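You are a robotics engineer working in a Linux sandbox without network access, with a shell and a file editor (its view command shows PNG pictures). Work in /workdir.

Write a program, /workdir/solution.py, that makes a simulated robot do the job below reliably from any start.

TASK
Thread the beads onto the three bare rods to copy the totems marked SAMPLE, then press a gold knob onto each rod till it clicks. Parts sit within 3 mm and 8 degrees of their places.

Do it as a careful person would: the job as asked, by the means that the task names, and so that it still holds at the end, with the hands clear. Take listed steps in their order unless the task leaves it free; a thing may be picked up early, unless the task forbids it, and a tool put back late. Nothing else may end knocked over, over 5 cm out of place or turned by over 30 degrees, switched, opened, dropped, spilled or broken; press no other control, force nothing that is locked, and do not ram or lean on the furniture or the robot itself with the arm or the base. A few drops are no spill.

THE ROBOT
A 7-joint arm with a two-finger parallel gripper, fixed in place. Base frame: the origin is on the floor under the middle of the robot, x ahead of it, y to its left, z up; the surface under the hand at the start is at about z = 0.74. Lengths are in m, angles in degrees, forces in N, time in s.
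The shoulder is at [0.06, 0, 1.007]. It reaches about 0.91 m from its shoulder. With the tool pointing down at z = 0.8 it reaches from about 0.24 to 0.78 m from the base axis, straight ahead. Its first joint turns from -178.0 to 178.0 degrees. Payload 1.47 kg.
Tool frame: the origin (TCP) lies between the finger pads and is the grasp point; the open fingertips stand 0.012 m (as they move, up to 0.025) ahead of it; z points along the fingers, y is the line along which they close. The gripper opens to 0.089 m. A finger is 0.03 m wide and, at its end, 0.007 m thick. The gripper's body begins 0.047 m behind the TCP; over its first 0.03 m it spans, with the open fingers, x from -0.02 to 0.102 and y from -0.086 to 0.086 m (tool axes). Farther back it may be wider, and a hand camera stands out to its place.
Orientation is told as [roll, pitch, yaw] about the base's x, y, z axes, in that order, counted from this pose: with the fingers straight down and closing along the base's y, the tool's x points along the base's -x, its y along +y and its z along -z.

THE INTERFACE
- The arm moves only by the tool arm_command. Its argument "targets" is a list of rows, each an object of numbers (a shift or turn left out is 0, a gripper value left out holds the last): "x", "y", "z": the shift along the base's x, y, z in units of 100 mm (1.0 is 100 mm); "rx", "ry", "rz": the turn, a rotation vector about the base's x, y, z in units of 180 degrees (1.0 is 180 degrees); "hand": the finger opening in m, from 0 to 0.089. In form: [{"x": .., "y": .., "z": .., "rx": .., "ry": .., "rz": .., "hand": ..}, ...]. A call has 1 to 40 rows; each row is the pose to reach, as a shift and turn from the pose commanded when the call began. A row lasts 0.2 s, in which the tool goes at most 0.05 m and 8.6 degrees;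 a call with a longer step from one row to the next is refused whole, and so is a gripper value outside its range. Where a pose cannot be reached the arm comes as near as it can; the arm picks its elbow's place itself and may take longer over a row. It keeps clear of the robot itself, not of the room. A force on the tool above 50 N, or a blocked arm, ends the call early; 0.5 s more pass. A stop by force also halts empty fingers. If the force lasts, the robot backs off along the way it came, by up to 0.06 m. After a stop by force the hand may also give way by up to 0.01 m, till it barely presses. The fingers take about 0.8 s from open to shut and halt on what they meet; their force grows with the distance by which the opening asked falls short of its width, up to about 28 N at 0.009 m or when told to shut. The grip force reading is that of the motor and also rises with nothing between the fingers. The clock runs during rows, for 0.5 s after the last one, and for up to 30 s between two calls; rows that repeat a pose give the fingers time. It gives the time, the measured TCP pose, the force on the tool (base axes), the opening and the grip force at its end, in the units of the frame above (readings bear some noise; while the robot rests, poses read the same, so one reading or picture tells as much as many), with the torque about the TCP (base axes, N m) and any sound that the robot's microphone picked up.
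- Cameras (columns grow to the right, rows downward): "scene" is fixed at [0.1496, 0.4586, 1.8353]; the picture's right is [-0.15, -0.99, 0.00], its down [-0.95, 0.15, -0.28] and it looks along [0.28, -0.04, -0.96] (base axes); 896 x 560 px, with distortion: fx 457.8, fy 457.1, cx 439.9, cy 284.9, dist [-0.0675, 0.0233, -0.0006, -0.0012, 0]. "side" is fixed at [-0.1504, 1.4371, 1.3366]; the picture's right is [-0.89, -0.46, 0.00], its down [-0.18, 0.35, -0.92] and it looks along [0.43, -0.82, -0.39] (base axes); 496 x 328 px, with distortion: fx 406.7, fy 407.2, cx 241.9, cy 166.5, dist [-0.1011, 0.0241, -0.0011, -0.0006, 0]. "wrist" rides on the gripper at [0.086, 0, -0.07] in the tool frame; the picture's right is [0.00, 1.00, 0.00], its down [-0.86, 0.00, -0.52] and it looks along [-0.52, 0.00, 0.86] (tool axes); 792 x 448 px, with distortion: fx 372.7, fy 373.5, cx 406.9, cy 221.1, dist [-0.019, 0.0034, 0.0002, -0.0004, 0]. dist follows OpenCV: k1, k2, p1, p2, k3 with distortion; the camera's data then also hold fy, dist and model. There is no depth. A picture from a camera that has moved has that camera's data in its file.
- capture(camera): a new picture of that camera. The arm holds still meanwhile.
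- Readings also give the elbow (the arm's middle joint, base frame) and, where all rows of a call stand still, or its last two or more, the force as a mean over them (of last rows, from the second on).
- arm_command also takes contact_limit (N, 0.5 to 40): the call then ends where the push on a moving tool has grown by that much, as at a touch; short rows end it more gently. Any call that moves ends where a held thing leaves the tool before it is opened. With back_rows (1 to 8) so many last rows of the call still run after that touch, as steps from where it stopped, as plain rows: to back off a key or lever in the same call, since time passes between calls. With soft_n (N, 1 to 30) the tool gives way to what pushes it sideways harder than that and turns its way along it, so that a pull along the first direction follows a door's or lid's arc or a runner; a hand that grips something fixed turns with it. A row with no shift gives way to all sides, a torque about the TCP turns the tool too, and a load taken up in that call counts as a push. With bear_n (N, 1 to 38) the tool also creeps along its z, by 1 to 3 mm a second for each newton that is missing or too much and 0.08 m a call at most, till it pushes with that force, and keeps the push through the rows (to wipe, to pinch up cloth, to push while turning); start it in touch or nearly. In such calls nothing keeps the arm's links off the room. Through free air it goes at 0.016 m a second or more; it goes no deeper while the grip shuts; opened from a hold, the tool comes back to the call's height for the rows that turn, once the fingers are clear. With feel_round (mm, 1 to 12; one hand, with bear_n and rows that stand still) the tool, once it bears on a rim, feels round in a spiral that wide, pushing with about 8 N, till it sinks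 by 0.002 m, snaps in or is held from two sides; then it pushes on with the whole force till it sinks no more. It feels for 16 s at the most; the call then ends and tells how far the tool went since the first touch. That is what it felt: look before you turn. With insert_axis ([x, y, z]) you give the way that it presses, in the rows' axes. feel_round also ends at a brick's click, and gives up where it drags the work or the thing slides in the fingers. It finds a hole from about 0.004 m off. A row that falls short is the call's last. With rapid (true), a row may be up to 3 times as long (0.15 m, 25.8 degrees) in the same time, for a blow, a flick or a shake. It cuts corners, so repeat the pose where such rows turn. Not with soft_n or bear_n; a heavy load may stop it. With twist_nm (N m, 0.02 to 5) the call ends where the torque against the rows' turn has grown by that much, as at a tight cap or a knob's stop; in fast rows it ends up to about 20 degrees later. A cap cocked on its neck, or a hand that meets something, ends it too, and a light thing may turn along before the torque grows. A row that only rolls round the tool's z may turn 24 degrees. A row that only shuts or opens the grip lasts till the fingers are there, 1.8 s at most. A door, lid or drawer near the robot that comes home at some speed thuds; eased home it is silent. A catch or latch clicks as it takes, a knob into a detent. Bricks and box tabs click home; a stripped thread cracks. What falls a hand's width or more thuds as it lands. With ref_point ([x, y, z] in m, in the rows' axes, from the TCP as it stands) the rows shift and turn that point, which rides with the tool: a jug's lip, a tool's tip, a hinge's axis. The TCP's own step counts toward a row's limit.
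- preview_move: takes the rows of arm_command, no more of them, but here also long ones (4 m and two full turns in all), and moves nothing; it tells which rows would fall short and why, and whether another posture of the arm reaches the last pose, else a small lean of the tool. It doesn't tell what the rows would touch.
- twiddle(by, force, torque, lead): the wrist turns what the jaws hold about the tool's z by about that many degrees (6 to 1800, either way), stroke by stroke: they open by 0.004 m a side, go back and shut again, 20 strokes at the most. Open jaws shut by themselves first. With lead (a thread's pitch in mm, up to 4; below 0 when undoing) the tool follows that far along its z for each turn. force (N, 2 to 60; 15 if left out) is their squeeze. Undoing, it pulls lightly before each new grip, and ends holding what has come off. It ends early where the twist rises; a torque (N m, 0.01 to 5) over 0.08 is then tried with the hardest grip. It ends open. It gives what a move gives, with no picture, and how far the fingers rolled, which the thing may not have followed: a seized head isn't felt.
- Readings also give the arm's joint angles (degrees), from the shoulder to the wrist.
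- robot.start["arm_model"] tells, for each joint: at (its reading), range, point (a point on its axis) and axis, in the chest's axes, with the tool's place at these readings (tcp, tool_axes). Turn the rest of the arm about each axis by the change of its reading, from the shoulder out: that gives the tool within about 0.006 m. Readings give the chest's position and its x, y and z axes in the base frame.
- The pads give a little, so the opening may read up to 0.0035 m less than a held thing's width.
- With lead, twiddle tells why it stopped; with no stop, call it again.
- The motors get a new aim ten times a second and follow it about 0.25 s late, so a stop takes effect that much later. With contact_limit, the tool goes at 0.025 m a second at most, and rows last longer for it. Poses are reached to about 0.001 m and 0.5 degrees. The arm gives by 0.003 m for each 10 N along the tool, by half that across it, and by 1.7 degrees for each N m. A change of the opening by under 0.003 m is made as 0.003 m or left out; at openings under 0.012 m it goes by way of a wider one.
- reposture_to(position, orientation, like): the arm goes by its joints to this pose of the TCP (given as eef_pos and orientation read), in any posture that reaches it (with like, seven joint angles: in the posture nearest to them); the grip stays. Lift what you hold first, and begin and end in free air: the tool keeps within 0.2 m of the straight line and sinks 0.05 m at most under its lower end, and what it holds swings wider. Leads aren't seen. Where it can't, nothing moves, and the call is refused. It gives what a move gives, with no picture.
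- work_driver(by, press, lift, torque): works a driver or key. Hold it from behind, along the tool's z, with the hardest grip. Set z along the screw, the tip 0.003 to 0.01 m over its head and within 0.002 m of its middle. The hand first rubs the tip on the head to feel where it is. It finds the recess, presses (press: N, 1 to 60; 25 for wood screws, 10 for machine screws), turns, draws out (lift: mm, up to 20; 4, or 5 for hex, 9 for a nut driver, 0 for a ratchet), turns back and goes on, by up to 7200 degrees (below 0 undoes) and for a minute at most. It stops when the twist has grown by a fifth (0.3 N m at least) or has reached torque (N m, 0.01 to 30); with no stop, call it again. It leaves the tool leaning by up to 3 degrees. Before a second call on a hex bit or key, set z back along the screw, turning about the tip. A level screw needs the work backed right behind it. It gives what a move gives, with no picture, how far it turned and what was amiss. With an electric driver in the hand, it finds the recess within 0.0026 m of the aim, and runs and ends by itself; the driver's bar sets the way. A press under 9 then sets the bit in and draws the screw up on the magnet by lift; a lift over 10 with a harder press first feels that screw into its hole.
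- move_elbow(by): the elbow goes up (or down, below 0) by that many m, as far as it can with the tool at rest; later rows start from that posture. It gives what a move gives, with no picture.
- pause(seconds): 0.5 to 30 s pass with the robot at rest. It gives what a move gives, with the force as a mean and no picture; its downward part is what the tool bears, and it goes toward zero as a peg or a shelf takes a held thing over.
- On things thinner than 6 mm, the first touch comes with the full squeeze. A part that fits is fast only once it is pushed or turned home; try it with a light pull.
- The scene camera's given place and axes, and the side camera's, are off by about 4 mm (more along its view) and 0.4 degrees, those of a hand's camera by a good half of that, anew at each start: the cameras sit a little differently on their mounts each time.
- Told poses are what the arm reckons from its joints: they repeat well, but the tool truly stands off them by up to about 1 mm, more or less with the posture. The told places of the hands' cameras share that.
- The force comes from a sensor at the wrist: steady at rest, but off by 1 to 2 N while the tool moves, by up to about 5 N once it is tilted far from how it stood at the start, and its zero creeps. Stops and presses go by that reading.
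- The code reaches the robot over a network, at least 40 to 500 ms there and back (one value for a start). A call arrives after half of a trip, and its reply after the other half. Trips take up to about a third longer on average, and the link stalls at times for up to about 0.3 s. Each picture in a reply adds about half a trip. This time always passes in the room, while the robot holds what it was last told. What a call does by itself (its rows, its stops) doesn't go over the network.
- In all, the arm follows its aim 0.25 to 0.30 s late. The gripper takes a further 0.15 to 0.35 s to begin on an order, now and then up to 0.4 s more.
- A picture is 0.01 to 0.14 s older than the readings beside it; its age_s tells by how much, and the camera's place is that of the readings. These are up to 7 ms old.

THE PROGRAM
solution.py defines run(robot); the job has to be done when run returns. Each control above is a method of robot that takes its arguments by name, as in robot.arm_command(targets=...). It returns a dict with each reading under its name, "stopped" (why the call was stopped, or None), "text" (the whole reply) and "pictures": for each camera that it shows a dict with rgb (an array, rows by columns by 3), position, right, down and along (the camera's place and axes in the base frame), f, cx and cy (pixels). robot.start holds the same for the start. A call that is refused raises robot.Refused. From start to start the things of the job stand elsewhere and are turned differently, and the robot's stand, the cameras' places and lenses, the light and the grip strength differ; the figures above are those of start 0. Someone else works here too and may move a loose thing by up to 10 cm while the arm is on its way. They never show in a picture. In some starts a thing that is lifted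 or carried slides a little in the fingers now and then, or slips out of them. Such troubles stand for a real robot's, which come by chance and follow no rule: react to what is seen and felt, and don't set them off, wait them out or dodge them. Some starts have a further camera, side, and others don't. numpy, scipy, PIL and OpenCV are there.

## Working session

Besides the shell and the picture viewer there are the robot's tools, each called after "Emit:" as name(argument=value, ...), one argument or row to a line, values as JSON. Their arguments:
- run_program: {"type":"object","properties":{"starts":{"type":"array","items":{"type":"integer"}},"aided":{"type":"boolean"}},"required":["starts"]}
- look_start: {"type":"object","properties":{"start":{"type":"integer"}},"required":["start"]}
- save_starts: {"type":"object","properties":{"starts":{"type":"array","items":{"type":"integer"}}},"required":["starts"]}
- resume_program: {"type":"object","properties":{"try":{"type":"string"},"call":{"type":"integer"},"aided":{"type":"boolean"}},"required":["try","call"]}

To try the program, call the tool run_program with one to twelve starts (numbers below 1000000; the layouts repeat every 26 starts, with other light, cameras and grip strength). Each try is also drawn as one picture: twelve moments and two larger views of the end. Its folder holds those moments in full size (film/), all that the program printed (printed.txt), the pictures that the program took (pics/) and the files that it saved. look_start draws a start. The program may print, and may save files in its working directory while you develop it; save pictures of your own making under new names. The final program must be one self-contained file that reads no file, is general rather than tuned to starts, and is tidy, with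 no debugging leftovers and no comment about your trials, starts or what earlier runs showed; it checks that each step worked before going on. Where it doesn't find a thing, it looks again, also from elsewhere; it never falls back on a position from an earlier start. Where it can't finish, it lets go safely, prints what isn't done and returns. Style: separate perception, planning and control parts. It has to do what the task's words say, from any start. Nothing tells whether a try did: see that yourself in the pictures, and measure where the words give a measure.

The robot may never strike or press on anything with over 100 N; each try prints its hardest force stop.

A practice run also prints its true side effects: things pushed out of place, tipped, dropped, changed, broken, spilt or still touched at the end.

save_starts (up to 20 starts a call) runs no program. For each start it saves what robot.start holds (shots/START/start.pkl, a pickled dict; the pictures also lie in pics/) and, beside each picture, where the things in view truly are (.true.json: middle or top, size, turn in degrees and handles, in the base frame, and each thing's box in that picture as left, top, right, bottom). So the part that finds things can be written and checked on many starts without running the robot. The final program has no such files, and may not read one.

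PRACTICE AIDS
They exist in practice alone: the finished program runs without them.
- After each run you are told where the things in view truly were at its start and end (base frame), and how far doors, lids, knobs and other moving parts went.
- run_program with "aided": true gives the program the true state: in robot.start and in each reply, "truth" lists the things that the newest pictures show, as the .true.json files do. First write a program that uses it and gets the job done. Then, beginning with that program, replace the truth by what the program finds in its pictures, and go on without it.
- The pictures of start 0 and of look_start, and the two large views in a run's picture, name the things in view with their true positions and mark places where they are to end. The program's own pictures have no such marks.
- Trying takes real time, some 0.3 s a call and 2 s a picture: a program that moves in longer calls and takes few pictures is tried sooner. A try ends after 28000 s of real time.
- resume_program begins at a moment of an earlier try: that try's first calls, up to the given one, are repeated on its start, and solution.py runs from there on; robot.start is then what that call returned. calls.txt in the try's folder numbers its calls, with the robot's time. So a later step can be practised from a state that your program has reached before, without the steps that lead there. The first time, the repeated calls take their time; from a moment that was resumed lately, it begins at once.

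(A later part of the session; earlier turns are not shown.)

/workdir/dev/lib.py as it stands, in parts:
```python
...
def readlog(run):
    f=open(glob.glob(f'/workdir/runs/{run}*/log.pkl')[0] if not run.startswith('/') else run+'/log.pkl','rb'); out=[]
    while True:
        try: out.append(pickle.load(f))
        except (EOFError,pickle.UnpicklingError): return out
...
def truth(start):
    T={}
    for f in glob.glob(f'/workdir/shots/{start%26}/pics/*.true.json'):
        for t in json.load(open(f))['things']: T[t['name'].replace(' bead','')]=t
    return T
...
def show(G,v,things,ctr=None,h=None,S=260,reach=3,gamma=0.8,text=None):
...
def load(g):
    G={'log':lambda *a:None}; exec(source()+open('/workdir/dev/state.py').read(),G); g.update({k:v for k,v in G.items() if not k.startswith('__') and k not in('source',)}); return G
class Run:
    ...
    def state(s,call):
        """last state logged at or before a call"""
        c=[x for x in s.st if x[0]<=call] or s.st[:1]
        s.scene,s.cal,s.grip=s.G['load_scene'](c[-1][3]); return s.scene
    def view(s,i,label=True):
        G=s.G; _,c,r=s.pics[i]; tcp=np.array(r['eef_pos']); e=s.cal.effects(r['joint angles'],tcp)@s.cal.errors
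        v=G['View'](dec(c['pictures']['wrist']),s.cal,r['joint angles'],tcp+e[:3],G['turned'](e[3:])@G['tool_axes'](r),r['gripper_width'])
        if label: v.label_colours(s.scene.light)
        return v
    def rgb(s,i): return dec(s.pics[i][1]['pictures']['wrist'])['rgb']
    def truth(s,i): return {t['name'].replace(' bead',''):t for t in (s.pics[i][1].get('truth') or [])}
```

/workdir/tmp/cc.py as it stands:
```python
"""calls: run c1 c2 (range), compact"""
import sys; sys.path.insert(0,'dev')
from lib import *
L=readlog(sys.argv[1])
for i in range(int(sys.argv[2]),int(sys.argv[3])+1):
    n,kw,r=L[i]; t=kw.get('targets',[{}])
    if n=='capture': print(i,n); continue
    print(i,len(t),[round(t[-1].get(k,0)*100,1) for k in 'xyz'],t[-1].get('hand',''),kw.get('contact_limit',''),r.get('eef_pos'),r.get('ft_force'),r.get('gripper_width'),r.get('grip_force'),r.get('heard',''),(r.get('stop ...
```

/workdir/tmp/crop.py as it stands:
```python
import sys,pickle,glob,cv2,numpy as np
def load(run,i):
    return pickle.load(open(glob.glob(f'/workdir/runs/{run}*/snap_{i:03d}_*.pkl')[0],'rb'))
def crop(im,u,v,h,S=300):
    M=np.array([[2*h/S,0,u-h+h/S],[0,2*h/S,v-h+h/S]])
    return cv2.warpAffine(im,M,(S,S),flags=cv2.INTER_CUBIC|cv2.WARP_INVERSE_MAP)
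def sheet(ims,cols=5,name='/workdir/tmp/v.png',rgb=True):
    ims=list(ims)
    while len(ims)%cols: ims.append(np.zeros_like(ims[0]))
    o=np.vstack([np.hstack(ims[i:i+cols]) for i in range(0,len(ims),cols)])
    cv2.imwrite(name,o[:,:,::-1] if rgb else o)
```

Emit:
run_program(
  starts=[109,115,116,117,118,119,120,121],
  aided=true,
)

```text
start 109: the program ran to its end; ended at 840 s after 537 calls; force stops 0; side effects: none; picture: runs/024_start109/film.png
truly, at the start (base frame, m): totem base middle [0.437, 0.3, 0.829], turned -88.0 degrees; green bell bead middle [0.503, 0.683, 0.752], turned 47.0 degrees; white ball bead middle [0.536, 0.215, 0.756], turned -153.0 degrees; pink disc bead middle [0.363, 0.042, 0.746], turned 18.0 degrees; yellow barrel bead middle [0.298, 0.112, 0.754], turned 24.0 degrees; blue diamond bead middle [0.451, 0.119, 0.752], turned 6.0 degrees; blue bell bead middle [0.414, 0.476, 0.752], turned 23.0 degrees; yellow disc bead middle [0.561, -0.073, 0.746], turned -93.0 degrees; red ball bead middle [0.303, 0.195, 0.756], turned 2.0 degrees; white disc bead middle [0.231, 0.534, 0.746], turned -111.0 degrees; green barrel bead middle [0.516, 0.504, 0.754], turned -155.0 degrees; pink diamond bead middle [0.285, 0.036, 0.752], turned -87.0 degrees; blue disc bead middle [0.64, 0.098, 0.746], turned 166.0 degrees; orange bell bead middle [0.304, 0.303, 0.752], turned -2.0 degrees; blue barrel bead middle [0.525, 0.406, 0.754], turned 112.0 degrees; white diamond bead middle [0.547, 0.321, 0.752], turned -130.0 degrees
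truly, at the end (base frame, m): totem base middle [0.437, 0.3, 0.829], turned -88.0 degrees; green bell bead middle [0.435, 0.385, 0.772], turned -24.0 degrees; white ball bead middle [0.435, 0.385, 0.8], turned -129.0 degrees; pink disc bead middle [0.435, 0.385, 0.822], turned 57.0 degrees; yellow barrel bead middle [0.434, 0.385, 0.842], turned 46.0 degrees; blue diamond bead middle [0.434, 0.385, 0.868], turned 51.0 degrees; blue bell bead middle [0.437, 0.3, 0.772], turned -8.0 degrees; yellow disc bead middle [0.437, 0.3, 0.79], turned -43.0 degrees; red ball bead middle [0.437, 0.299, 0.812], turned 9.0 degrees; white disc bead middle [0.438, 0.3, 0.834], turned -147.0 degrees; green barrel bead middle [0.437, 0.3, 0.854], turned -165.0 degrees; pink diamond bead middle [0.437, 0.3, 0.88], turned -59.0 degrees; blue disc bead middle [0.438, 0.3, 0.898], turned -165.0 degrees; orange bell bead middle [0.44, 0.214, 0.772], turned 73.0 degrees; blue barrel bead middle [0.44, 0.215, 0.798], turned 146.0 degrees; white diamond bead middle [0.441, 0.215, 0.824], turned -125.0 degrees
All three totems are built and their knobs have clicked.

start 115: the program ran to its end; ended at 799 s after 526 calls; force stops 0; side effects: none; picture: runs/024_start115/film.png
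truly, at the start (base frame, m): totem base middle [0.508, 0.167, 0.829], turned -99.0 degrees; green bell bead middle [0.753, 0.26, 0.752], turned 20.0 degrees; white ball bead middle [0.436, -0.105, 0.756], turned 141.0 degrees; pink disc bead middle [0.491, -0.239, 0.746], turned -75.0 degrees; yellow barrel bead middle [0.547, -0.056, 0.754], turned -160.0 degrees; blue diamond bead middle [0.777, 0.096, 0.752], turned 15.0 degrees; blue bell bead middle [0.554, 0.384, 0.752], turned -45.0 degrees; yellow disc bead middle [0.61, 0.094, 0.746], turned 88.0 degrees; red ball bead middle [0.501, 0.473, 0.756], turned -176.0 degrees; white disc bead middle [0.715, 0.342, 0.746], turned 67.0 degrees; green barrel bead middle [0.68, 0.141, 0.754], turned 36.0 degrees; pink diamond bead middle [0.723, -0.036, 0.752], turned -21.0 degrees; blue disc bead middle [0.589, -0.132, 0.746], turned -113.0 degrees; orange bell bead middle [0.391, 0.076, 0.752], turned -80.0 degrees; blue barrel bead middle [0.575, 0.478, 0.754], turned 101.0 degrees; white diamond bead middle [0.615, 0.23, 0.752], turned -46.0 degrees
truly, at the end (base frame, m): totem base middle [0.508, 0.168, 0.829], turned -99.0 degrees; green bell bead middle [0.521, 0.251, 0.772], turned 0.0 degrees; white ball bead middle [0.521, 0.251, 0.8], turned -180.0 degrees; pink disc bead middle [0.521, 0.252, 0.822], turned -18.0 degrees; yellow barrel bead middle [0.522, 0.252, 0.842], turned -123.0 degrees; blue diamond bead middle [0.522, 0.252, 0.868], turned 36.0 degrees; blue bell bead middle [0.509, 0.168, 0.772], turned -58.0 degrees; yellow disc bead middle [0.508, 0.168, 0.79], turned 100.0 degrees; red ball bead middle [0.509, 0.167, 0.812], turned 159.0 degrees; white disc bead middle [0.508, 0.167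, 0.834], turned 59.0 degrees; green barrel bead middle [0.509, 0.168, 0.854], turned 45.0 degrees; pink diamond bead middle [0.509, 0.168, 0.88], turned 3.0 degrees; blue disc bead middle [0.509, 0.168, 0.898], turned -79.0 degrees; orange bell bead middle [0.495, 0.083, 0.772], turned -86.0 degrees; blue barrel bead middle [0.495, 0.083, 0.798], turned 78.0 degrees; white diamond bead middle [0.496, 0.083, 0.824], turned -133.0 degrees
All three totems are built and their knobs have clicked.

start 116: the program ran to its end; ended at 872 s after 526 calls; force stops 0; side effects: none; picture: runs/024_start116/film.png
truly, at the start (base frame, m): totem base middle [0.298, 0.351, 0.829], turned -133.0 degrees; green bell bead middle [0.381, 0.6, 0.752], turned 174.0 degrees; white ball bead middle [0.573, 0.455, 0.756], turned -31.0 degrees; pink disc bead middle [0.462, 0.185, 0.746], turned 55.0 degrees; yellow barrel bead middle [0.586, 0.223, 0.754], turned -165.0 degrees; blue diamond bead middle [0.418, 0.522, 0.752], turned 61.0 degrees; blue bell bead middle [0.179, 0.458, 0.752], turned 152.0 degrees; yellow disc bead middle [0.4, 0.102, 0.746], turned 7.0 degrees; red ball bead middle [0.314, 0.676, 0.756], turned -43.0 degrees; white disc bead middle [0.208, 0.665, 0.746], turned -147.0 degrees; green barrel bead middle [0.355, 0.222, 0.754], turned -169.0 degrees; pink diamond bead middle [0.486, 0.426, 0.752], turned 87.0 degrees; blue disc bead middle [0.69, 0.29, 0.746], turned -47.0 degrees; orange bell bead middle [0.529, 0.294, 0.752], turned -20.0 degrees; blue barrel bead middle [0.091, 0.558, 0.754], turned 156.0 degrees; white diamond bead middle [0.294, 0.188, 0.752], turned -33.0 degrees
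truly, at the end (base frame, m): totem base middle [0.298, 0.351, 0.829], turned -133.0 degrees; green bell bead middle [0.24, 0.29, 0.772], turned -175.0 degrees; white ball bead middle [0.239, 0.289, 0.8], turned -2.0 degrees; pink disc bead middle [0.24, 0.29, 0.822], turned 105.0 degrees; yellow barrel bead middle [0.239, 0.289, 0.842], turned -118.0 degrees; blue diamond bead middle [0.239, 0.29, 0.868], turned 80.0 degrees; blue bell bead middle [0.298, 0.352, 0.772], turned 138.0 degrees; yellow disc bead middle [0.298, 0.352, 0.79], turned 43.0 degrees; red ball bead middle [0.298, 0.351, 0.812], turned -69.0 degrees; white disc bead middle [0.297, 0.352, 0.834], turned -168.0 degrees; green barrel bead middle [0.298, 0.351, 0.854], turned -151.0 degrees; pink diamond bead middle [0.298, 0.352, 0.88], turned 134.0 degrees; blue disc bead middle [0.298, 0.351, 0.898], turned -16.0 degrees; orange bell bead middle [0.356, 0.413, 0.772], turned 0.0 degrees; blue barrel bead middle [0.356, 0.414, 0.798], turned 125.0 degrees; white diamond bead middle [0.356, 0.414, 0.824], turned -19.0 degrees
All three totems are built and their knobs have clicked.

start 117: the program ran to its end; ended at 906 s after 530 calls; force stops 0; side effects: none; picture: runs/024_start117/film.png
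truly, at the start (base frame, m): totem base middle [0.464, 0.124, 0.829], turned 176.0 degrees; green bell bead middle [0.433, 0.273, 0.752], turned -156.0 degrees; white ball bead middle [0.787, -0.064, 0.756], turned 17.0 degrees; pink disc bead middle [0.395, -0.158, 0.746], turned 158.0 degrees; yellow barrel bead middle [0.515, -0.239, 0.754], turned 72.0 degrees; blue diamond bead middle [0.31, -0.121, 0.752], turned 129.0 degrees; blue bell bead middle [0.601, 0.429, 0.752], turned -174.0 degrees; yellow disc bead middle [0.761, -0.177, 0.746], turned 78.0 degrees; red ball bead middle [0.355, 0.396, 0.756], turned 122.0 degrees; white disc bead middle [0.725, 0.062, 0.746], turned 180.0 degrees; green barrel bead middle [0.311, 0.294, 0.754], turned 47.0 degrees; pink diamond bead middle [0.548, -0.045, 0.752], turned -1.0 degrees; blue disc bead middle [0.653, -0.266, 0.746], turned 8.0 degrees; orange bell bead middle [0.449, -0.26, 0.752], turned -74.0 degrees; blue barrel bead middle [0.495, 0.349, 0.754], turned -121.0 degrees; white diamond bead middle [0.355, 0.017, 0.752], turned -79.0 degrees
truly, at the end (base frame, m): totem base middle [0.464, 0.124, 0.829], turned 176.0 degrees; green bell bead middle [0.379, 0.13, 0.772], turned -164.0 degrees; white ball bead middle [0.379, 0.129, 0.8], turned 60.0 degrees; pink disc bead middle [0.379, 0.13, 0.822], turned -154.0 degrees; yellow barrel bead middle [0.378, 0.129, 0.842], turned 120.0 degrees; blue diamond bead middle [0.379, 0.129, 0.868], turned 177.0 degrees; blue bell bead middle [0.464, 0.124, 0.772], turned 158.0 degrees; yellow disc bead middle [0.463, 0.124, 0.79], turned 110.0 degrees; red ball bead middle [0.464, 0.123, 0.812], turned 87.0 degrees; white disc bead middle [0.464,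 0.123, 0.834], turned -138.0 degrees; green barrel bead middle [0.463, 0.123, 0.854], turned 14.0 degrees; pink diamond bead middle [0.463, 0.124, 0.88], turned 22.0 degrees; blue disc bead middle [0.463, 0.124, 0.898], turned 50.0 degrees; orange bell bead middle [0.549, 0.118, 0.772], turned -23.0 degrees; blue barrel bead middle [0.549, 0.118, 0.798], turned -149.0 degrees; white diamond bead middle [0.549, 0.118, 0.824], turned -65.0 degrees
All three totems are built and their knobs have clicked.

start 118: the program ran to its end; ended at 903 s after 537 calls; force stops 0; side effects: none; picture: runs/024_start118/film.png
truly, at the start (base frame, m): totem base middle [0.556, -0.026, 0.829], turned 5.0 degrees; green bell bead middle [0.389, 0.285, 0.752], turned 176.0 degrees; white ball bead middle [0.491, -0.195, 0.756], turned 3.0 degrees; pink disc bead middle [0.664, -0.125, 0.746], turned -20.0 degrees; yellow barrel bead middle [0.391, 0.05, 0.754], turned -61.0 degrees; blue diamond bead middle [0.305, -0.038, 0.752], turned 17.0 degrees; blue bell bead middle [0.285, 0.238, 0.752], turned 122.0 degrees; yellow disc bead middle [0.375, -0.106, 0.746], turned 178.0 degrees; red ball bead middle [0.575, 0.097, 0.756], turned -18.0 degrees; white disc bead middle [0.292, 0.126, 0.746], turned -99.0 degrees; green barrel bead middle [0.421, 0.159, 0.754], turned -108.0 degrees; pink diamond bead middle [0.561, -0.14, 0.752], turned 0.0 degrees; blue disc bead middle [0.755, -0.196, 0.746], turned -70.0 degrees; orange bell bead middle [0.411, -0.316, 0.752], turned -6.0 degrees; blue barrel bead middle [0.575, 0.265, 0.754], turned -36.0 degrees; white diamond bead middle [0.595, -0.344, 0.752], turned 152.0 degrees
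truly, at the end (base frame, m): totem base middle [0.556, -0.026, 0.829], turned 5.0 degrees; green bell bead middle [0.641, -0.019, 0.772], turned 134.0 degrees; white ball bead middle [0.64, -0.02, 0.8], turned 28.0 degrees; pink disc bead middle [0.641, -0.019, 0.822], turned -34.0 degrees; yellow barrel bead middle [0.64, -0.019, 0.842], turned -72.0 degrees; blue diamond bead middle [0.641, -0.02, 0.868], turned 24.0 degrees; blue bell bead middle [0.556, -0.026, 0.772], turned 78.0 degrees; yellow disc bead middle [0.556, -0.027, 0.79], turned -169.0 degrees; red ball bead middle [0.556, -0.027, 0.812], turned -34.0 degrees; white disc bead middle [0.556, -0.026, 0.834], turned -126.0 degrees; green barrel bead middle [0.555, -0.026, 0.854], turned -132.0 degrees; pink diamond bead middle [0.556, -0.026, 0.88], turned 11.0 degrees; blue disc bead middle [0.556, -0.026, 0.898], turned -58.0 degrees; orange bell bead middle [0.472, -0.033, 0.772], turned -4.0 degrees; blue barrel bead middle [0.472, -0.033, 0.798], turned -80.0 degrees; white diamond bead middle [0.472, -0.033, 0.824], turned 151.0 degrees
All three totems are built and their knobs have clicked.

start 119: the program ran to its end; ended at 849 s after 536 calls; force stops 0; side effects: none; picture: runs/024_start119/film.png
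truly, at the start (base frame, m): totem base middle [0.48, 0.05, 0.829], turned -90.0 degrees; green bell bead middle [0.633, -0.023, 0.752], turned -52.0 degrees; white ball bead middle [0.318, -0.236, 0.756], turned -178.0 degrees; pink disc bead middle [0.33, -0.061, 0.746], turned 7.0 degrees; yellow barrel bead middle [0.565, 0.005, 0.754], turned 177.0 degrees; blue diamond bead middle [0.356, -0.15, 0.752], turned -56.0 degrees; blue bell bead middle [0.449, 0.251, 0.752], turned 70.0 degrees; yellow disc bead middle [0.572, -0.274, 0.746], turned 61.0 degrees; red ball bead middle [0.564, 0.152, 0.756], turned 127.0 degrees; white disc bead middle [0.486, 0.407, 0.746], turned -180.0 degrees; green barrel bead middle [0.451, 0.486, 0.754], turned -146.0 degrees; pink diamond bead middle [0.436, -0.199, 0.752], turned 16.0 degrees; blue disc bead middle [0.759, -0.011, 0.746], turned 114.0 degrees; orange bell bead middle [0.392, 0.088, 0.752], turned -173.0 degrees; blue barrel bead middle [0.7, 0.135, 0.754], turned -97.0 degrees; white diamond bead middle [0.517, -0.143, 0.752], turned 170.0 degrees
truly, at the end (base frame, m): totem base middle [0.48, 0.05, 0.829], turned -90.0 degrees; green bell bead middle [0.48, 0.135, 0.772], turned -20.0 degrees; white ball bead middle [0.481, 0.135, 0.8], turned -142.0 degrees; pink disc bead middle [0.48, 0.136, 0.822], turned 52.0 degrees; yellow barrel bead middle [0.481, 0.135, 0.842], turned -167.0 degrees; blue diamond bead middle [0.48, 0.135, 0.868], turned 3.0 degrees; blue bell bead middle [0.48, 0.05, 0.772], turned 41.0 degrees; yellow disc bead middle [0.481, 0.05, 0.79], turned 96.0 degrees; red ball bead middle [0.48, 0.05, 0.812], turned 108.0 degrees; white disc bead middle [0.48, 0.05, 0.834],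 turned 144.0 degrees; green barrel bead middle [0.48, 0.05, 0.854], turned 172.0 degrees; pink diamond bead middle [0.481, 0.05, 0.88], turned 141.0 degrees; blue disc bead middle [0.48, 0.05, 0.898], turned 122.0 degrees; orange bell bead middle [0.48, -0.035, 0.772], turned -104.0 degrees; blue barrel bead middle [0.481, -0.035, 0.798], turned -156.0 degrees; white diamond bead middle [0.481, -0.035, 0.824], turned 140.0 degrees
All three totems are built and their knobs have clicked.

start 120: the program ran to its end; ended at 876 s after 541 calls; force stops 0; side effects: none; picture: runs/024_start120/film.png
truly, at the start (base frame, m): totem base middle [0.417, 0.333, 0.829], turned -81.0 degrees; green bell bead middle [0.288, 0.423, 0.752], turned -78.0 degrees; white ball bead middle [0.571, -0.061, 0.756], turned -89.0 degrees; pink disc bead middle [0.543, 0.212, 0.746], turned -179.0 degrees; yellow barrel bead middle [0.254, 0.275, 0.754], turned 75.0 degrees; blue diamond bead middle [0.253, 0.052, 0.752], turned 92.0 degrees; blue bell bead middle [0.413, 0.507, 0.752], turned -175.0 degrees; yellow disc bead middle [0.467, -0.077, 0.746], turned -74.0 degrees; red ball bead middle [0.572, 0.291, 0.756], turned -81.0 degrees; white disc bead middle [0.268, 0.538, 0.746], turned 171.0 degrees; green barrel bead middle [0.317, 0.327, 0.754], turned 177.0 degrees; pink diamond bead middle [0.319, 0.14, 0.752], turned 14.0 degrees; blue disc bead middle [0.69, 0.226, 0.746], turned -161.0 degrees; orange bell bead middle [0.396, 0.007, 0.752], turned 120.0 degrees; blue barrel bead middle [0.521, 0.655, 0.754], turned -143.0 degrees; white diamond bead middle [0.529, 0.034, 0.752], turned 109.0 degrees
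truly, at the end (base frame, m): totem base middle [0.418, 0.333, 0.829], turned -81.0 degrees; green bell bead middle [0.405, 0.416, 0.772], turned -93.0 degrees; white ball bead middle [0.404, 0.417, 0.8], turned -26.0 degrees; pink disc bead middle [0.405, 0.417, 0.822], turned -160.0 degrees; yellow barrel bead middle [0.405, 0.417, 0.842], turned 76.0 degrees; blue diamond bead middle [0.405, 0.417, 0.868], turned 128.0 degrees; blue bell bead middle [0.418, 0.333, 0.772], turned 148.0 degrees; yellow disc bead middle [0.417, 0.333, 0.79], turned -17.0 degrees; red ball bead middle [0.417, 0.333, 0.812], turned -66.0 degrees; white disc bead middle [0.418, 0.333, 0.834], turned 143.0 degrees; green barrel bead middle [0.418, 0.333, 0.854], turned 121.0 degrees; pink diamond bead middle [0.418, 0.333, 0.88], turned 30.0 degrees; blue disc bead middle [0.418, 0.333, 0.898], turned -138.0 degrees; orange bell bead middle [0.43, 0.249, 0.772], turned 85.0 degrees; blue barrel bead middle [0.43, 0.249, 0.798], turned -88.0 degrees; white diamond bead middle [0.431, 0.249, 0.824], turned 60.0 degrees
All three totems are built and their knobs have clicked.

start 121: the program ran to its end; ended at 993 s after 518 calls; force stops 0; side effects: none; picture: runs/024_start121/film.png
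truly, at the start (base frame, m): totem base middle [0.378, 0.516, 0.829], turned -108.0 degrees; green bell bead middle [0.323, 0.681, 0.752], turned -26.0 degrees; white ball bead middle [0.555, 0.496, 0.756], turned 40.0 degrees; pink disc bead middle [0.709, 0.168, 0.746], turned 46.0 degrees; yellow barrel bead middle [0.631, 0.231, 0.754], turned 135.0 degrees; blue diamond bead middle [0.183, 0.376, 0.752], turned -8.0 degrees; blue bell bead middle [-0.04, 0.591, 0.752], turned -101.0 degrees; yellow disc bead middle [0.483, 0.306, 0.746], turned 66.0 degrees; red ball bead middle [0.259, 0.33, 0.756], turned -104.0 degrees; white disc bead middle [0.119, 0.482, 0.746], turned 38.0 degrees; green barrel bead middle [0.335, 0.312, 0.754], turned 176.0 degrees; pink diamond bead middle [0.578, 0.174, 0.752], turned -22.0 degrees; blue disc bead middle [0.648, 0.392, 0.746], turned 168.0 degrees; orange bell bead middle [0.387, 0.242, 0.752], turned -102.0 degrees; blue barrel bead middle [0.169, 0.604, 0.754], turned -105.0 degrees; white diamond bead middle [0.556, 0.269, 0.752], turned -52.0 degrees
truly, at the end (base frame, m): totem base middle [0.378, 0.516, 0.829], turned -108.0 degrees; green bell bead middle [0.403, 0.597, 0.772], turned -63.0 degrees; white ball bead middle [0.404, 0.596, 0.8], turned 53.0 degrees; pink disc bead middle [0.403, 0.597, 0.822], turned 93.0 degrees; yellow barrel bead middle [0.403, 0.597, 0.842], turned 172.0 degrees; blue diamond bead middle [0.403, 0.597, 0.868], turned -80.0 degrees; blue bell bead middle [0.377, 0.516, 0.772], turned -141.0 degrees; yellow disc bead middle [0.378, 0.516, 0.79], turned 92.0 degrees; red ball bead middle [0.378, 0.516, 0.812], turned -109.0 degrees; white disc bead middle [0.377, 0.516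, 0.834], turned 13.0 degrees; green barrel bead middle [0.378, 0.516, 0.854], turned -178.0 degrees; pink diamond bead middle [0.378, 0.516, 0.88], turned 19.0 degrees; blue disc bead middle [0.378, 0.516, 0.898], turned -167.0 degrees; orange bell bead middle [0.352, 0.435, 0.772], turned -115.0 degrees; blue barrel bead middle [0.352, 0.435, 0.798], turned -161.0 degrees; white diamond bead middle [0.352, 0.436, 0.824], turned -51.0 degrees
All three totems are built and their knobs have clicked.
```

```bash
cd /workdir; python3 tmp/e.py 024
```

```text
== 024_start109
^^^<c27p9 base -3.5 -2.1 m0.33> sample ok grbel(t30){6:-0.8,-0.6 4N}. whbal{4:0.7,-0.2 0N}. pidis^. yebar{5:0.1,-0.5 3N}. bldia{4:0.6,-0.1 0N}. blbel. yedis. rebal. whdis. grbar. pidia(t-10). bldis. orbel
 c295p60 TROUBLE the hand met something on its way to the orange bell orbel
 c298p61 TROUBLE the orange bell is not where it was orbel(t20)^^{4:0.6,-0.4 0N}. blbar. whdia{5:-0.4,0.3 4N}. grdis. yebal<c397p80 free 1.9><c397p80 fit 0.27 off 3.2 2>{6:-1.0,-0.1 4N}. gokno(t48)
 c411p82 TROUBLE the gold knob can't be grasped as planned gokno(t30)^ press0.0 0.0 snap pressed0.1 -0.2 -1.6 -0.1 -0.4 13 gokno(t42)
 c445p87 TROUBLE the gold knob can't be grasped as planned gokno put gokno(t48) press0.0 0.0 snap pressed0.3 -0.1 -1.8 -0.6 -1.4 15 gokno(t35) put gokno(t48)^<c528p99 base 0.2 0.4 m0.95> press0.0 0.0 snap pressed-0.4 0.2 -1.4 -2.3 -1.2 19
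== 024_start115
^^^ sample ok grbel(t15){4:0.2,-0.6 0N}. whbal{4:-0.2,-0.6 0N}. pidis{7:0.0,0.0 4N}. yebar. bldia(t10). blbel. yedis{6:-0.0,0.4 4N}. rebal. whdis(t10). grbar. pidia. bldis. orbel.
 c309p61 HEARD thud blbar(t10). whdia. grdis^{6:-0.2,0.5 4N}. yebal. gokno(t48)^{4:-0.7,-0.1 2N} press0.0 0.0 snap pressed0.4 0.2 -1.4 -1.5 -2.0 16 gokno put gokno(t48)^ press0.0 0.0 snap pressed0.1 0.1 -1.7 -1.6 -0.7 16 gokno(t35)
 c479p90 TROUBLE the gold knob can't be grasped as planned gokno(t28) put gokno(t48)^<c517p96 base 0.4 0.3 m0.86> press0.0 0.0 snap pressed-0.5 0.1 -1.6 -2.9 -1.0 17
== 024_start116
^<c25p9 base 2.8 -1.1 m0.25> sample ok orbel. blbar. whdia. grdis. yebal. blbel.
 c153p33 HEARD thud yedis^. rebal(t10){4:0.9,-0.0 0N}. whdis. grbar{4:0.8,-0.1 0N}. pidia
 c248p52 TROUBLE the fingers missed the pink diamond
 c249p52 SEARCH pink diamond pidia. bldis{7:-1.9,0.1 4N}. grbel(t15)^{4:0.5,0.7 1N}. whbal. pidis{5:-0.0,0.8 5N}. yebar{5:-1.2,0.6 4N}. bldia. gokno(t48) press0.0 0.0 snap pressed-0.7 0.1 -1.5 -1.9 -1.2 16 gokno put gokno(t48) press0.0 0.0 snap pressed0.1 -0.4 -1.6 -0.7 -1.4 17 gokno(t20) put gokno(t48)^ press0.0 0.0 snap pressed-0.2 -0.5 -1.5 0.4 -0.7 14
== 024_start117
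^^<c26p9 base -0.8 -3.5 m0.24> sample ok orbel. blbar. whdia. grdis. yebal. blbel.
 c157p33 HEARD thud yedis(t10). rebal. whdis. grbar. pidia. bldis. grbel. whbal(t10). pidis. yebar. bldia^{5:0.7,-0.2 0N}. gokno put^ gokno(t48) press0.0 0.0 snap pressed-0.2 -0.2 -1.5 -2.5 -1.1 16 gokno^ put gokno(t48) press0.0 0.0 snap pressed-0.3 0.0 -1.6 -1.7 -1.2 16 gokno(t-10) put gokno(t48) press0.0 0.0 snap pressed1.0 0.5 -1.1 0.0 -1.4 15
== 024_start118
^^^<c27p9 base 2.4 -1.2 m0.34> sample ok sample ok sample ok grbel. whbal{4:1.3,0.2 2N}. pidis
 c86p22 TROUBLE the hand met something on its way to the pink disc pidis
 c89p23 TROUBLE the pink disc is not where it was pidis. yebar. bldia(t-10). blbel^.
 c173p38 HEARD thud yedis^{4:0.7,0.0 0N}. rebal. whdis^. grbar{6:-1.5,0.2 4N}. pidia. bldis(t10). orbel. blbar{7:-0.8,-0.2 4N}. whdia. grdis{4:-0.0,0.7 0N}. yebal. gokno(t48){4:-1.0,0.2 3N} press0.0 0.0 snap pressed-0.2 0.4 -1.4 -1.5 0.9 17 gokno put gokno(t48) press0.0 0.0 snap pressed-0.4 0.1 -1.2 -0.4 -0.3 14 gokno(t-18) put gokno(t48){5:0.8,0.3 2N} press0.0 0.0 snap pressed-0.1 -0.1 -1.4 -1.0 0.3 17
== 024_start119
^^^ sample ok grbel. whbal^. pidis. yebar. bldia. blbel. yedis. rebal(t-10). whdis^{7:-0.0,-0.3 4N}. grbar{6:-0.8,0.3 4N}. pidia{5:-0.1,0.1 4N}. bldis. orbel(t35)^^<c304p61 free 0.6>. blbar{4:-1.0,-1.2 4N}. whdia. grdis. yebal{6:-0.8,-0.2 4N}. gokno put gokno(t48){5:-0.7,0.1 0N} press0.0 0.0 snap pressed0.1 -0.0 -1.7 -1.7 -0.8 18 gokno put gokno(t48) press0.0 0.0 snap pressed0.2 -0.1 -1.5 -2.4 -0.2 17 gokno(t10) put gokno(t48)^{5:-1.1,0.3 3N} press0.0 0.0 snap pressed-0.3 -0.3 -1.5 -2.5 -0.3 18
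== 024_start120
^^^<c27p9 base -1.8 -3.4 m0.22> sample ok grbel{4:0.6,-0.4 2N}. whbal. pidis. yebar
 c98p24 TROUBLE the yellow barrel is not where it was yebar{6:-1.1,-0.4 4N}. bldia(t-18). blbel.
 c162p35 HEARD thud yedis{6:-0.5,-0.4 4N}. rebal. whdis. grbar. pidia. bldis. orbel. blbar(t35)^.
 c337p68 LOOK AGAIN whdia. grdis. yebal(t10). gokno put gokno(t48) press0.0 0.0 snap pressed0.2 -0.3 -1.5 -0.4 -2.2 15 gokno(t-10)^ put gokno(t48)^^{4:0.0,0.6 2N} press0.0 0.0 snap pressed-0.2 -0.1 -1.4 -1.1 -1.2 15 gokno(t42) put gokno(t48){4:0.6,0.2 2N}<c532p99 base 0.2 0.5 m0.90> press0.0 0.0 snap pressed0.1 0.4 -1.3 -0.8 -1.7 18
== 024_start121
^^^<c27p9 base 0.9 -3.4 m0.21> sample ok grbel(t10){5:1.8,0.7 1N}. whbal(t10). pidis(t10). yebar(t10){5:0.9,-0.2 0N}. bldia(t10). blbel.
 c156p33 HEARD thud yedis. rebal. whdis{5:0.7,-0.2 0N}. grbar. pidia. bldis(t10). orbel. blbar{4:0.7,-0.6 0N}. whdia{4:0.7,0.1 0N}. grdis{4:0.2,0.6 0N}. yebal. gokno(t48) press0.0 4.0 snap pressed-0.3 -0.5 -1.7 -0.4 -1.9 14 gokno put gokno(t48)^ press0.0 0.0 snap pressed-0.5 -0.2 -1.6 -1.2 -1.3 15 gokno(t10) put gokno(t48)^ press0.0 0.0 snap pressed0.0 -0.4 -1.3 -0.1 -1.8 14
```

```bash
cd /workdir; cat > tmp/t.py <<'E'
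import sys,re; sys.path.insert(0,'dev')
from lib import *
G=load(globals())
for run,name,ps in (('024_start109','orange bell',(59,60,61,62)),('024_start118','pink disc',(21,22,23,24))):
    R=Run(G,run); print(run,[(p,R.truth(p).get(name,{}).get('middle')) for p in ps])
rows=[]
for f in sorted(glob.glob('runs/02[04]*/dev.txt')):
    for l in open(f):
        m=re.match(r'c(\d+) p(\d+) t\d+ base \[(.*)\] ([\d.]+)',l)
        if m: rows.append((float(m[4]),f.split('/')[1],int(m[1]),int(m[2]),m[3]))
rows.sort(reverse=True); print(len(rows),np.percentile([r[0] for r in rows],[50,90,99])); print(*rows[:14],sep='\n')
ims=[]
for e,run,c,p,_ in rows[:6]:
    R=Run(G,run); s=R.state(c+1); v=R.view(p); ims.append(show(G,v,[s.base],ctr=np.array([400,224.]),h=260,S=520,text=f'{run} {p} {e}'))
cv2.imwrite('tmp/v.png',np.vstack([np.hstack(ims[:3]),np.hstack(ims[3:])])[...,::-1])
E
python3 tmp/t.py; python3 tmp/cc.py 024_start109 292 296;python3 tmp/cc.py 024_start118 83 87
```

```text
024_start109 [(59, None), (60, None), (61, None), (62, None)]
024_start118 [(21, None), (22, None), (23, None), (24, None)]
338 [0.5995 0.7576 0.8496]
(0.947, '024_start109', 528, 99, '0.1647 0.4002')
(0.897, '024_start120', 532, 99, '0.1808 0.4783')
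(0.864, '020_start109', 418, 84, '0.5931 0.3503')
(0.857, '024_start115', 517, 96, '0.3975 0.318 ')
(0.837, '024_start117', 522, 96, '0.5325 0.1734')
(0.836, '024_start109', 397, 80, '-0.269   0.1689')
(0.82, '020_start109', 397, 80, ' 0.0068 -0.3335')
(0.816, '024_start109', 376, 76, ' 0.2676 -0.1589')
(0.815, '020_start114', 360, 73, '0.3277 0.2217')
(0.814, '024_start116', 473, 91, '-0.021   0.6477')
(0.81, '024_start109', 312, 64, '0.3556 0.5549')
(0.807, '024_start120', 488, 93, '-0.5353 -0.1659')
(0.807, '020_start114', 464, 88, '-0.2094 -0.7844')
(0.802, '024_start109', 424, 85, '0.0035 0.0021')
292 6 [0.9, 0.1, -160.6]   [0.3052, 0.3035, 0.8294] [-0.4, 0.4, 0.1] 0.0619 0.0  
293 capture
294 2 [-0.1, -0.5, -28.9]   [0.3047, 0.3027, 0.8004] [-0.5, 0.5, 0.2] 0.0619 0.0  
295 9 [0.0, -0.0, -36.0]  8.0 [0.3046, 0.3036, 0.7745] [-0.5, 0.6, -0.1] 0.0619 0.1  stopped in row 9: the force on the tool changed by as much as was aske
296 4 [0.0, 0.0, 50.0]   [0.3051, 0.3024, 0.825] [-0.3, 0.5, -0.1] 0.0619 0.1  
83 6 [0.1, 0.2, -161.2]   [0.6635, -0.126, 0.8284] [0.1, 0.0, 0.3] 0.0659 0.1  
84 capture
85 2 [-0.2, 0.3, -29.1]   [0.6634, -0.1255, 0.7992] [-0.1, -0.2, 0.0] 0.0659 0.0  
86 9 [0.0, -0.1, -36.0]  8.0 [0.6651, -0.1257, 0.7712] [-0.5, 0.6, 2.5] 0.0659 0.4  stopped in row 9: the force on the tool changed by as much as was aske
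87 4 [0.0, 0.0, 50.0]   [0.6641, -0.1261, 0.8209] [-0.2, -0.1, 0.3] 0.0659 0.0  
```

View /workdir/tmp/v.png

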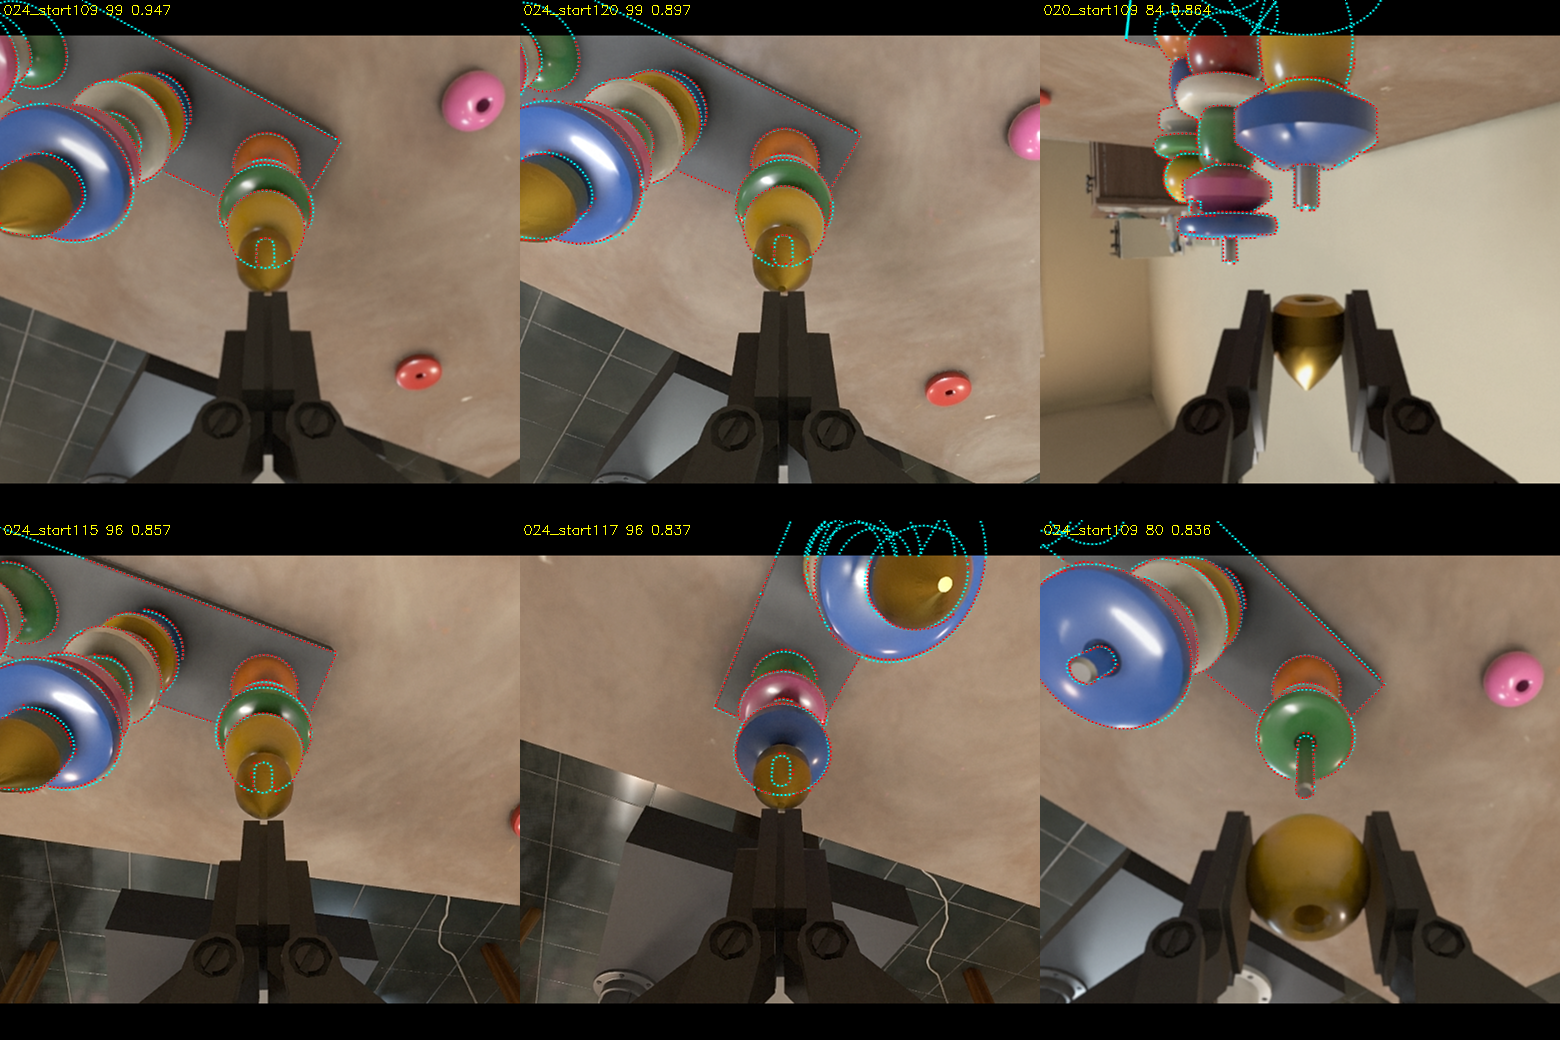

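```bash
cd /workdir; cat > tmp/t.py <<'E'
import sys,re; sys.path.insert(0,'dev')
from lib import *
G=load(globals()); ims=[]
for run,name,ps in (('024_start109','orange bell',(60,61,62)),('024_start118','pink disc',(22,23,24))):
    R=Run(G,run); last=None
    for i,(n,kw,r) in enumerate(R.L):
        for t in r.get('truth') or []:
            if t['name'].startswith(name):
                m=np.array(t['middle'])
                if last is None or np.linalg.norm(m-last)>0.002: print(run,i,n,m)
                last=m
    ims.append(np.hstack([cv2.resize(R.rgb(p),None,fx=.66,fy=.66) for p in ps]))
cv2.imwrite('tmp/v.png',np.vstack(ims)[...,::-1])
E
python3 tmp/t.py; grep -A3 "pick orange bell" runs/024_start109/dev.txt | cut -c1-120;  grep -A1 "pick pink disc" runs/024_start118/dev.txt | cut -c1-120; grep -B3 -A2 "as planned" runs/024*/dev.txt | cut -c1-150
```

```text
c289 p58 t435 pick orange bell [0.3043 0.3028 0.745 ] turn 0.0 tilt 0
c295 p60 t444 TROUBLE the hand met something on its way to the orange bell
c296 p60 t446 pick orange bell [0.305  0.3027 0.745 ] turn -15.0 tilt 0
c298 p61 t448 TROUBLE the orange bell is not where it was
c299 p61 t450 pick orange bell [0.35  0.266 0.745] turn -59.822 tilt 20
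c300 p61 t456 ELBOW 0.106 39.9
c301 p61 t458 -> 0.005 2.1
c307 p63 t466 gripped [0.35   0.2658 0.745 ] 0.047 [-0.6  0.4  0. ]
c80 p20 t163 pick pink disc [ 0.6638 -0.1269  0.746 ] turn 0.0 tilt 0
c86 p22 t174 TROUBLE the hand met something on its way to the pink disc
c87 p22 t175 pick pink disc [ 0.6637 -0.1265  0.746 ] turn -15.0 tilt 0
c89 p23 t178 TROUBLE the pink disc is not where it was
c90 p23 t181 pick pink disc [ 0.6388 -0.178   0.746 ] turn 30.0 tilt 0
c97 p25 t193 gripped [ 0.6385 -0.1782  0.746 ] 0.051 [ 0.1 -0.1  0.3]
runs/024_start109/dev.txt-c405 p80 t606 entered 6 [-1.  -0.1]
runs/024_start109/dev.txt-c406 p80 t608 sunk True 42.874 [0, 0, 0]
runs/024_start109/dev.txt-c409 p81 t611 pick gold knob [0.3047 0.3825 0.7525] turn 30.559 tilt 48
runs/024_start109/dev.txt:c411 p82 t617 TROUBLE the gold knob can't be grasped as planned
runs/024_start109/dev.txt-c412 p82 t619 pick gold knob [0.3916 0.6262 0.7525] turn 59.225 tilt 30
runs/024_start109/dev.txt-c419 p84 t632 gripped [0.3915 0.626  0.7525] 0.025 [-0.2  1.1  1.2]
--
runs/024_start109/dev.txt-c442 p86 t663 HEARD snap
runs/024_start109/dev.txt-c442 p86 t664 pressed [ 0.1 -0.2 -1.6] [-0.1 -0.4 13.4]
runs/024_start109/dev.txt-c443 p86 t665 pick gold knob [0.3027 0.3832 0.7525] turn 26.973 tilt 42
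runs/024_start109/dev.txt:c445 p87 t669 TROUBLE the gold knob can't be grasped as planned
runs/024_start109/dev.txt-c446 p87 t671 pick gold knob [0.303  0.3829 0.7525] turn 23.201 tilt 0
runs/024_start109/dev.txt-c453 p89 t684 gripped [0.3025 0.3834 0.7525] 0.024 [-0.4  0.8  0.3]
--
runs/024_start115/dev.txt-c474 p88 t713 HEARD snap
runs/024_start115/dev.txt-c474 p88 t714 pressed [ 0.1  0.1 -1.7] [-1.6 -0.7 15.9]
runs/024_start115/dev.txt-c475 p88 t715 pick gold knob [0.588  0.5814 0.7525] turn 52.893 tilt 35
runs/024_start115/dev.txt:c479 p90 t721 TROUBLE the gold knob can't be grasped as planned
runs/024_start115/dev.txt-c480 p90 t724 pick gold knob [0.5876 0.5818 0.7525] turn 40.297 tilt 28
runs/024_start115/dev.txt-c487 p92 t734 gripped [0.5874 0.5817 0.7525] 0.028 [-0.4  0.4  0. ]Traceback (most recent call last):
  File "/workdir/tmp/t.py", line 9, in <module>
    m=np.array(t['middle'])
               ~^^^^^^^^^^
KeyError: 'middle'
```

View /workdir/tmp/v.png

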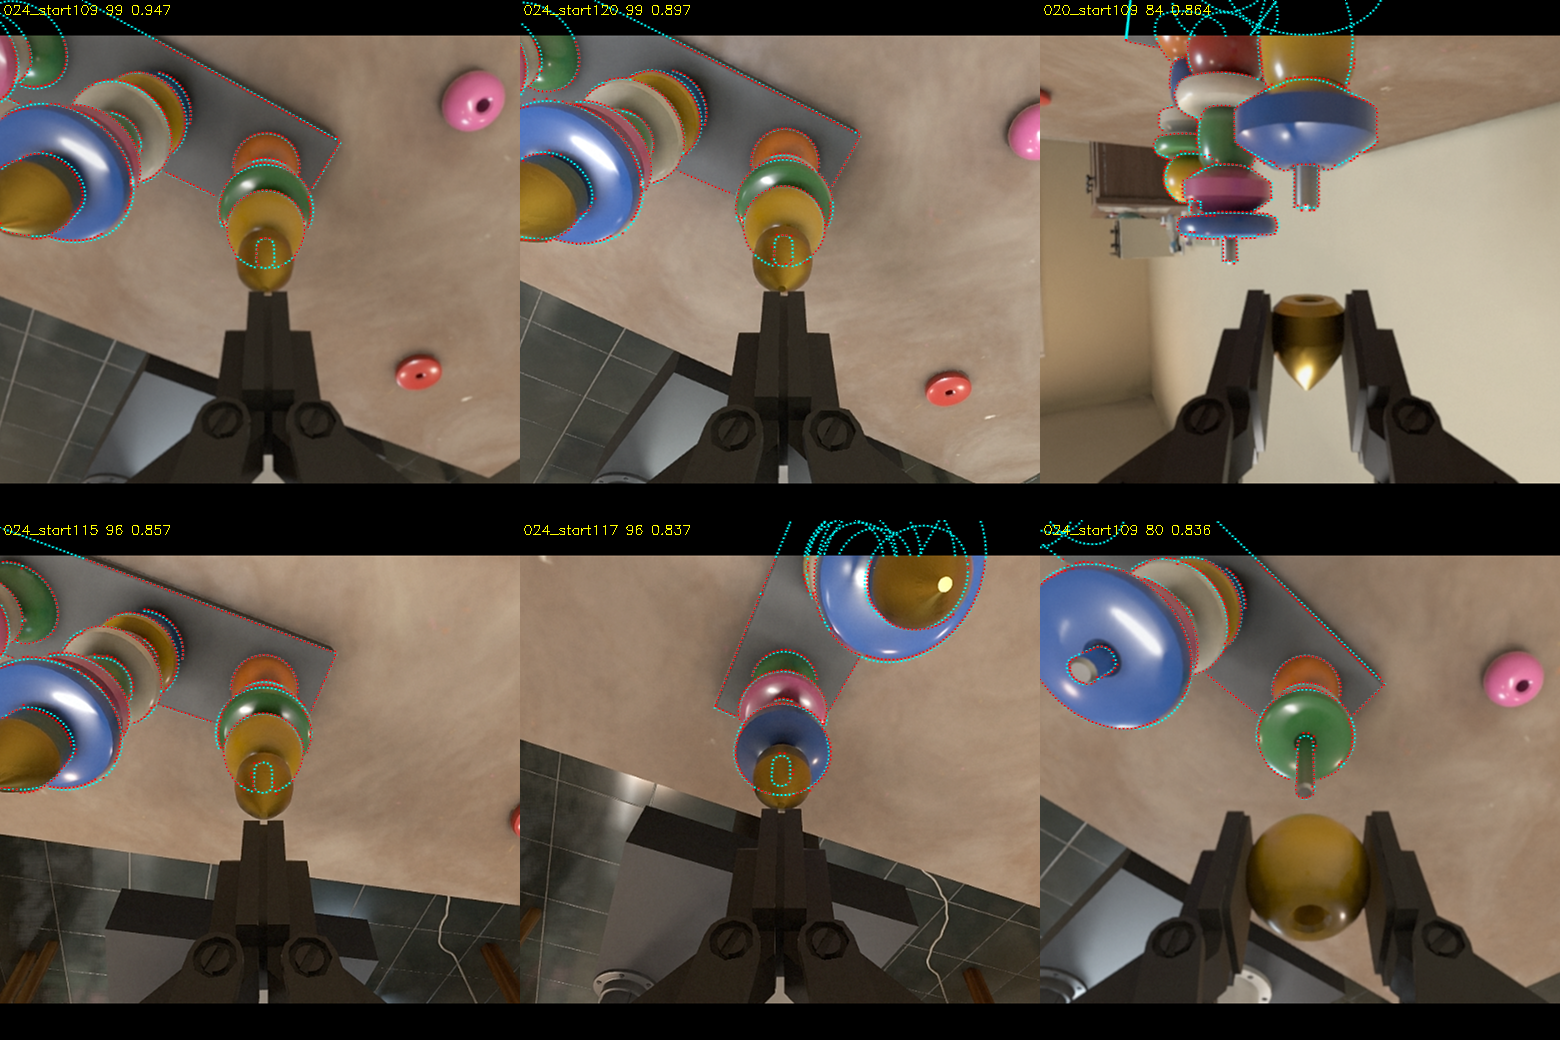

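```bash
cd /workdir; sed -i "s/m=np.array(t\['middle'\])/m=np.array([v for k,v in t.items() if k.startswith(('middle','top','at','pos','centre'))][0])/" tmp/t.py; python3 - <<'E'
import sys; sys.path.insert(0,'dev')
from lib import *
L=readlog('024_start109'); print(L[293][2]['truth'][:1])
E
python3 tmp/t.py
```

```text
[{'name': 'totem base', 'centre': [0.437, 0.3, 0.829], 'size': [0.25, 0.08, 0.178], 'yaw': -88.0, 'tilt': 0, 'foot_top_z': [0.74, 0.918]}]
024_start109 0 start [0.304 0.303 0.752]
024_start109 294 arm_command [0.347 0.268 0.752]
024_start109 295 arm_command [0.349 0.266 0.752]
024_start109 308 arm_command [0.339 0.27  0.816]
024_start109 309 arm_command [0.441 0.214 0.974]
024_start109 311 arm_command [0.44  0.214 0.936]
024_start109 313 arm_command [0.44  0.215 0.909]
024_start109 314 arm_command [0.44  0.215 0.907]
024_start109 315 arm_command [0.44  0.215 0.904]
024_start109 317 arm_command [0.44  0.215 0.901]
024_start109 318 arm_command [0.44  0.215 0.899]
024_start109 319 arm_command [0.44  0.215 0.845]
024_start109 320 arm_command [0.44  0.214 0.772]
024_start118 0 start [ 0.664 -0.125  0.746]
024_start118 85 arm_command [ 0.638 -0.176  0.746]
024_start118 98 arm_command [ 0.638 -0.178  0.811]
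024_start118 99 arm_command [ 0.641 -0.02   0.972]
024_start118 100 arm_command [ 0.64  -0.021  0.93 ]
024_start118 102 arm_command [ 0.641 -0.02   0.903]
024_start118 103 arm_command [ 0.641 -0.02   0.901]
024_start118 105 arm_command [ 0.641 -0.02   0.897]
024_start118 107 arm_command [ 0.641 -0.019  0.893]
024_start118 108 arm_command [ 0.641 -0.019  0.84 ]
024_start118 109 arm_command [ 0.641 -0.019  0.822]
```

```bash
cd /workdir; cat > tmp/t.py <<'E'
import sys,re; sys.path.insert(0,'dev')
from lib import *
for f in sorted(glob.glob('runs/019*')+glob.glob('runs/020*')+glob.glob('runs/024*')):
    L=readlog(f.split('/')[1]); last={}; prev=None
    for i,(n,kw,r) in enumerate(L):
        for t in r.get('truth') or []:
            m=np.array(t['centre']); o=last.get(t['name'])
            if o is not None and np.linalg.norm(m-o)>0.008 and abs(m[2]-o[2])<0.003 and (m[2]<0.76 or 'base' in t['name']) and 'eef_pos' in r:
                print(f[5:],i,t['name'],'moved %.0f'%(1000*np.linalg.norm(m-o)),'dist before/after %.3f %.3f'%(np.linalg.norm(prev-o),np.linalg.norm(r['eef_pos']-o)))
            last[t['name']]=m
        if 'eef_pos' in r: prev=np.array(r['eef_pos'])
E
python3 tmp/t.py
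```

```text
020_start106 33 green bell bead moved 53 dist before/after 0.082 0.053
020_start109 335 white diamond bead moved 56 dist before/after 0.081 0.051
020_start111 331 white diamond bead moved 55 dist before/after 0.238 0.078
024_start109 294 orange bell bead moved 55 dist before/after 0.077 0.048
024_start116 245 pink diamond bead moved 52 dist before/after 0.077 0.048
024_start118 85 pink disc bead moved 57 dist before/after 0.082 0.053
024_start120 97 yellow barrel bead moved 61 dist before/after 0.236 0.076
```

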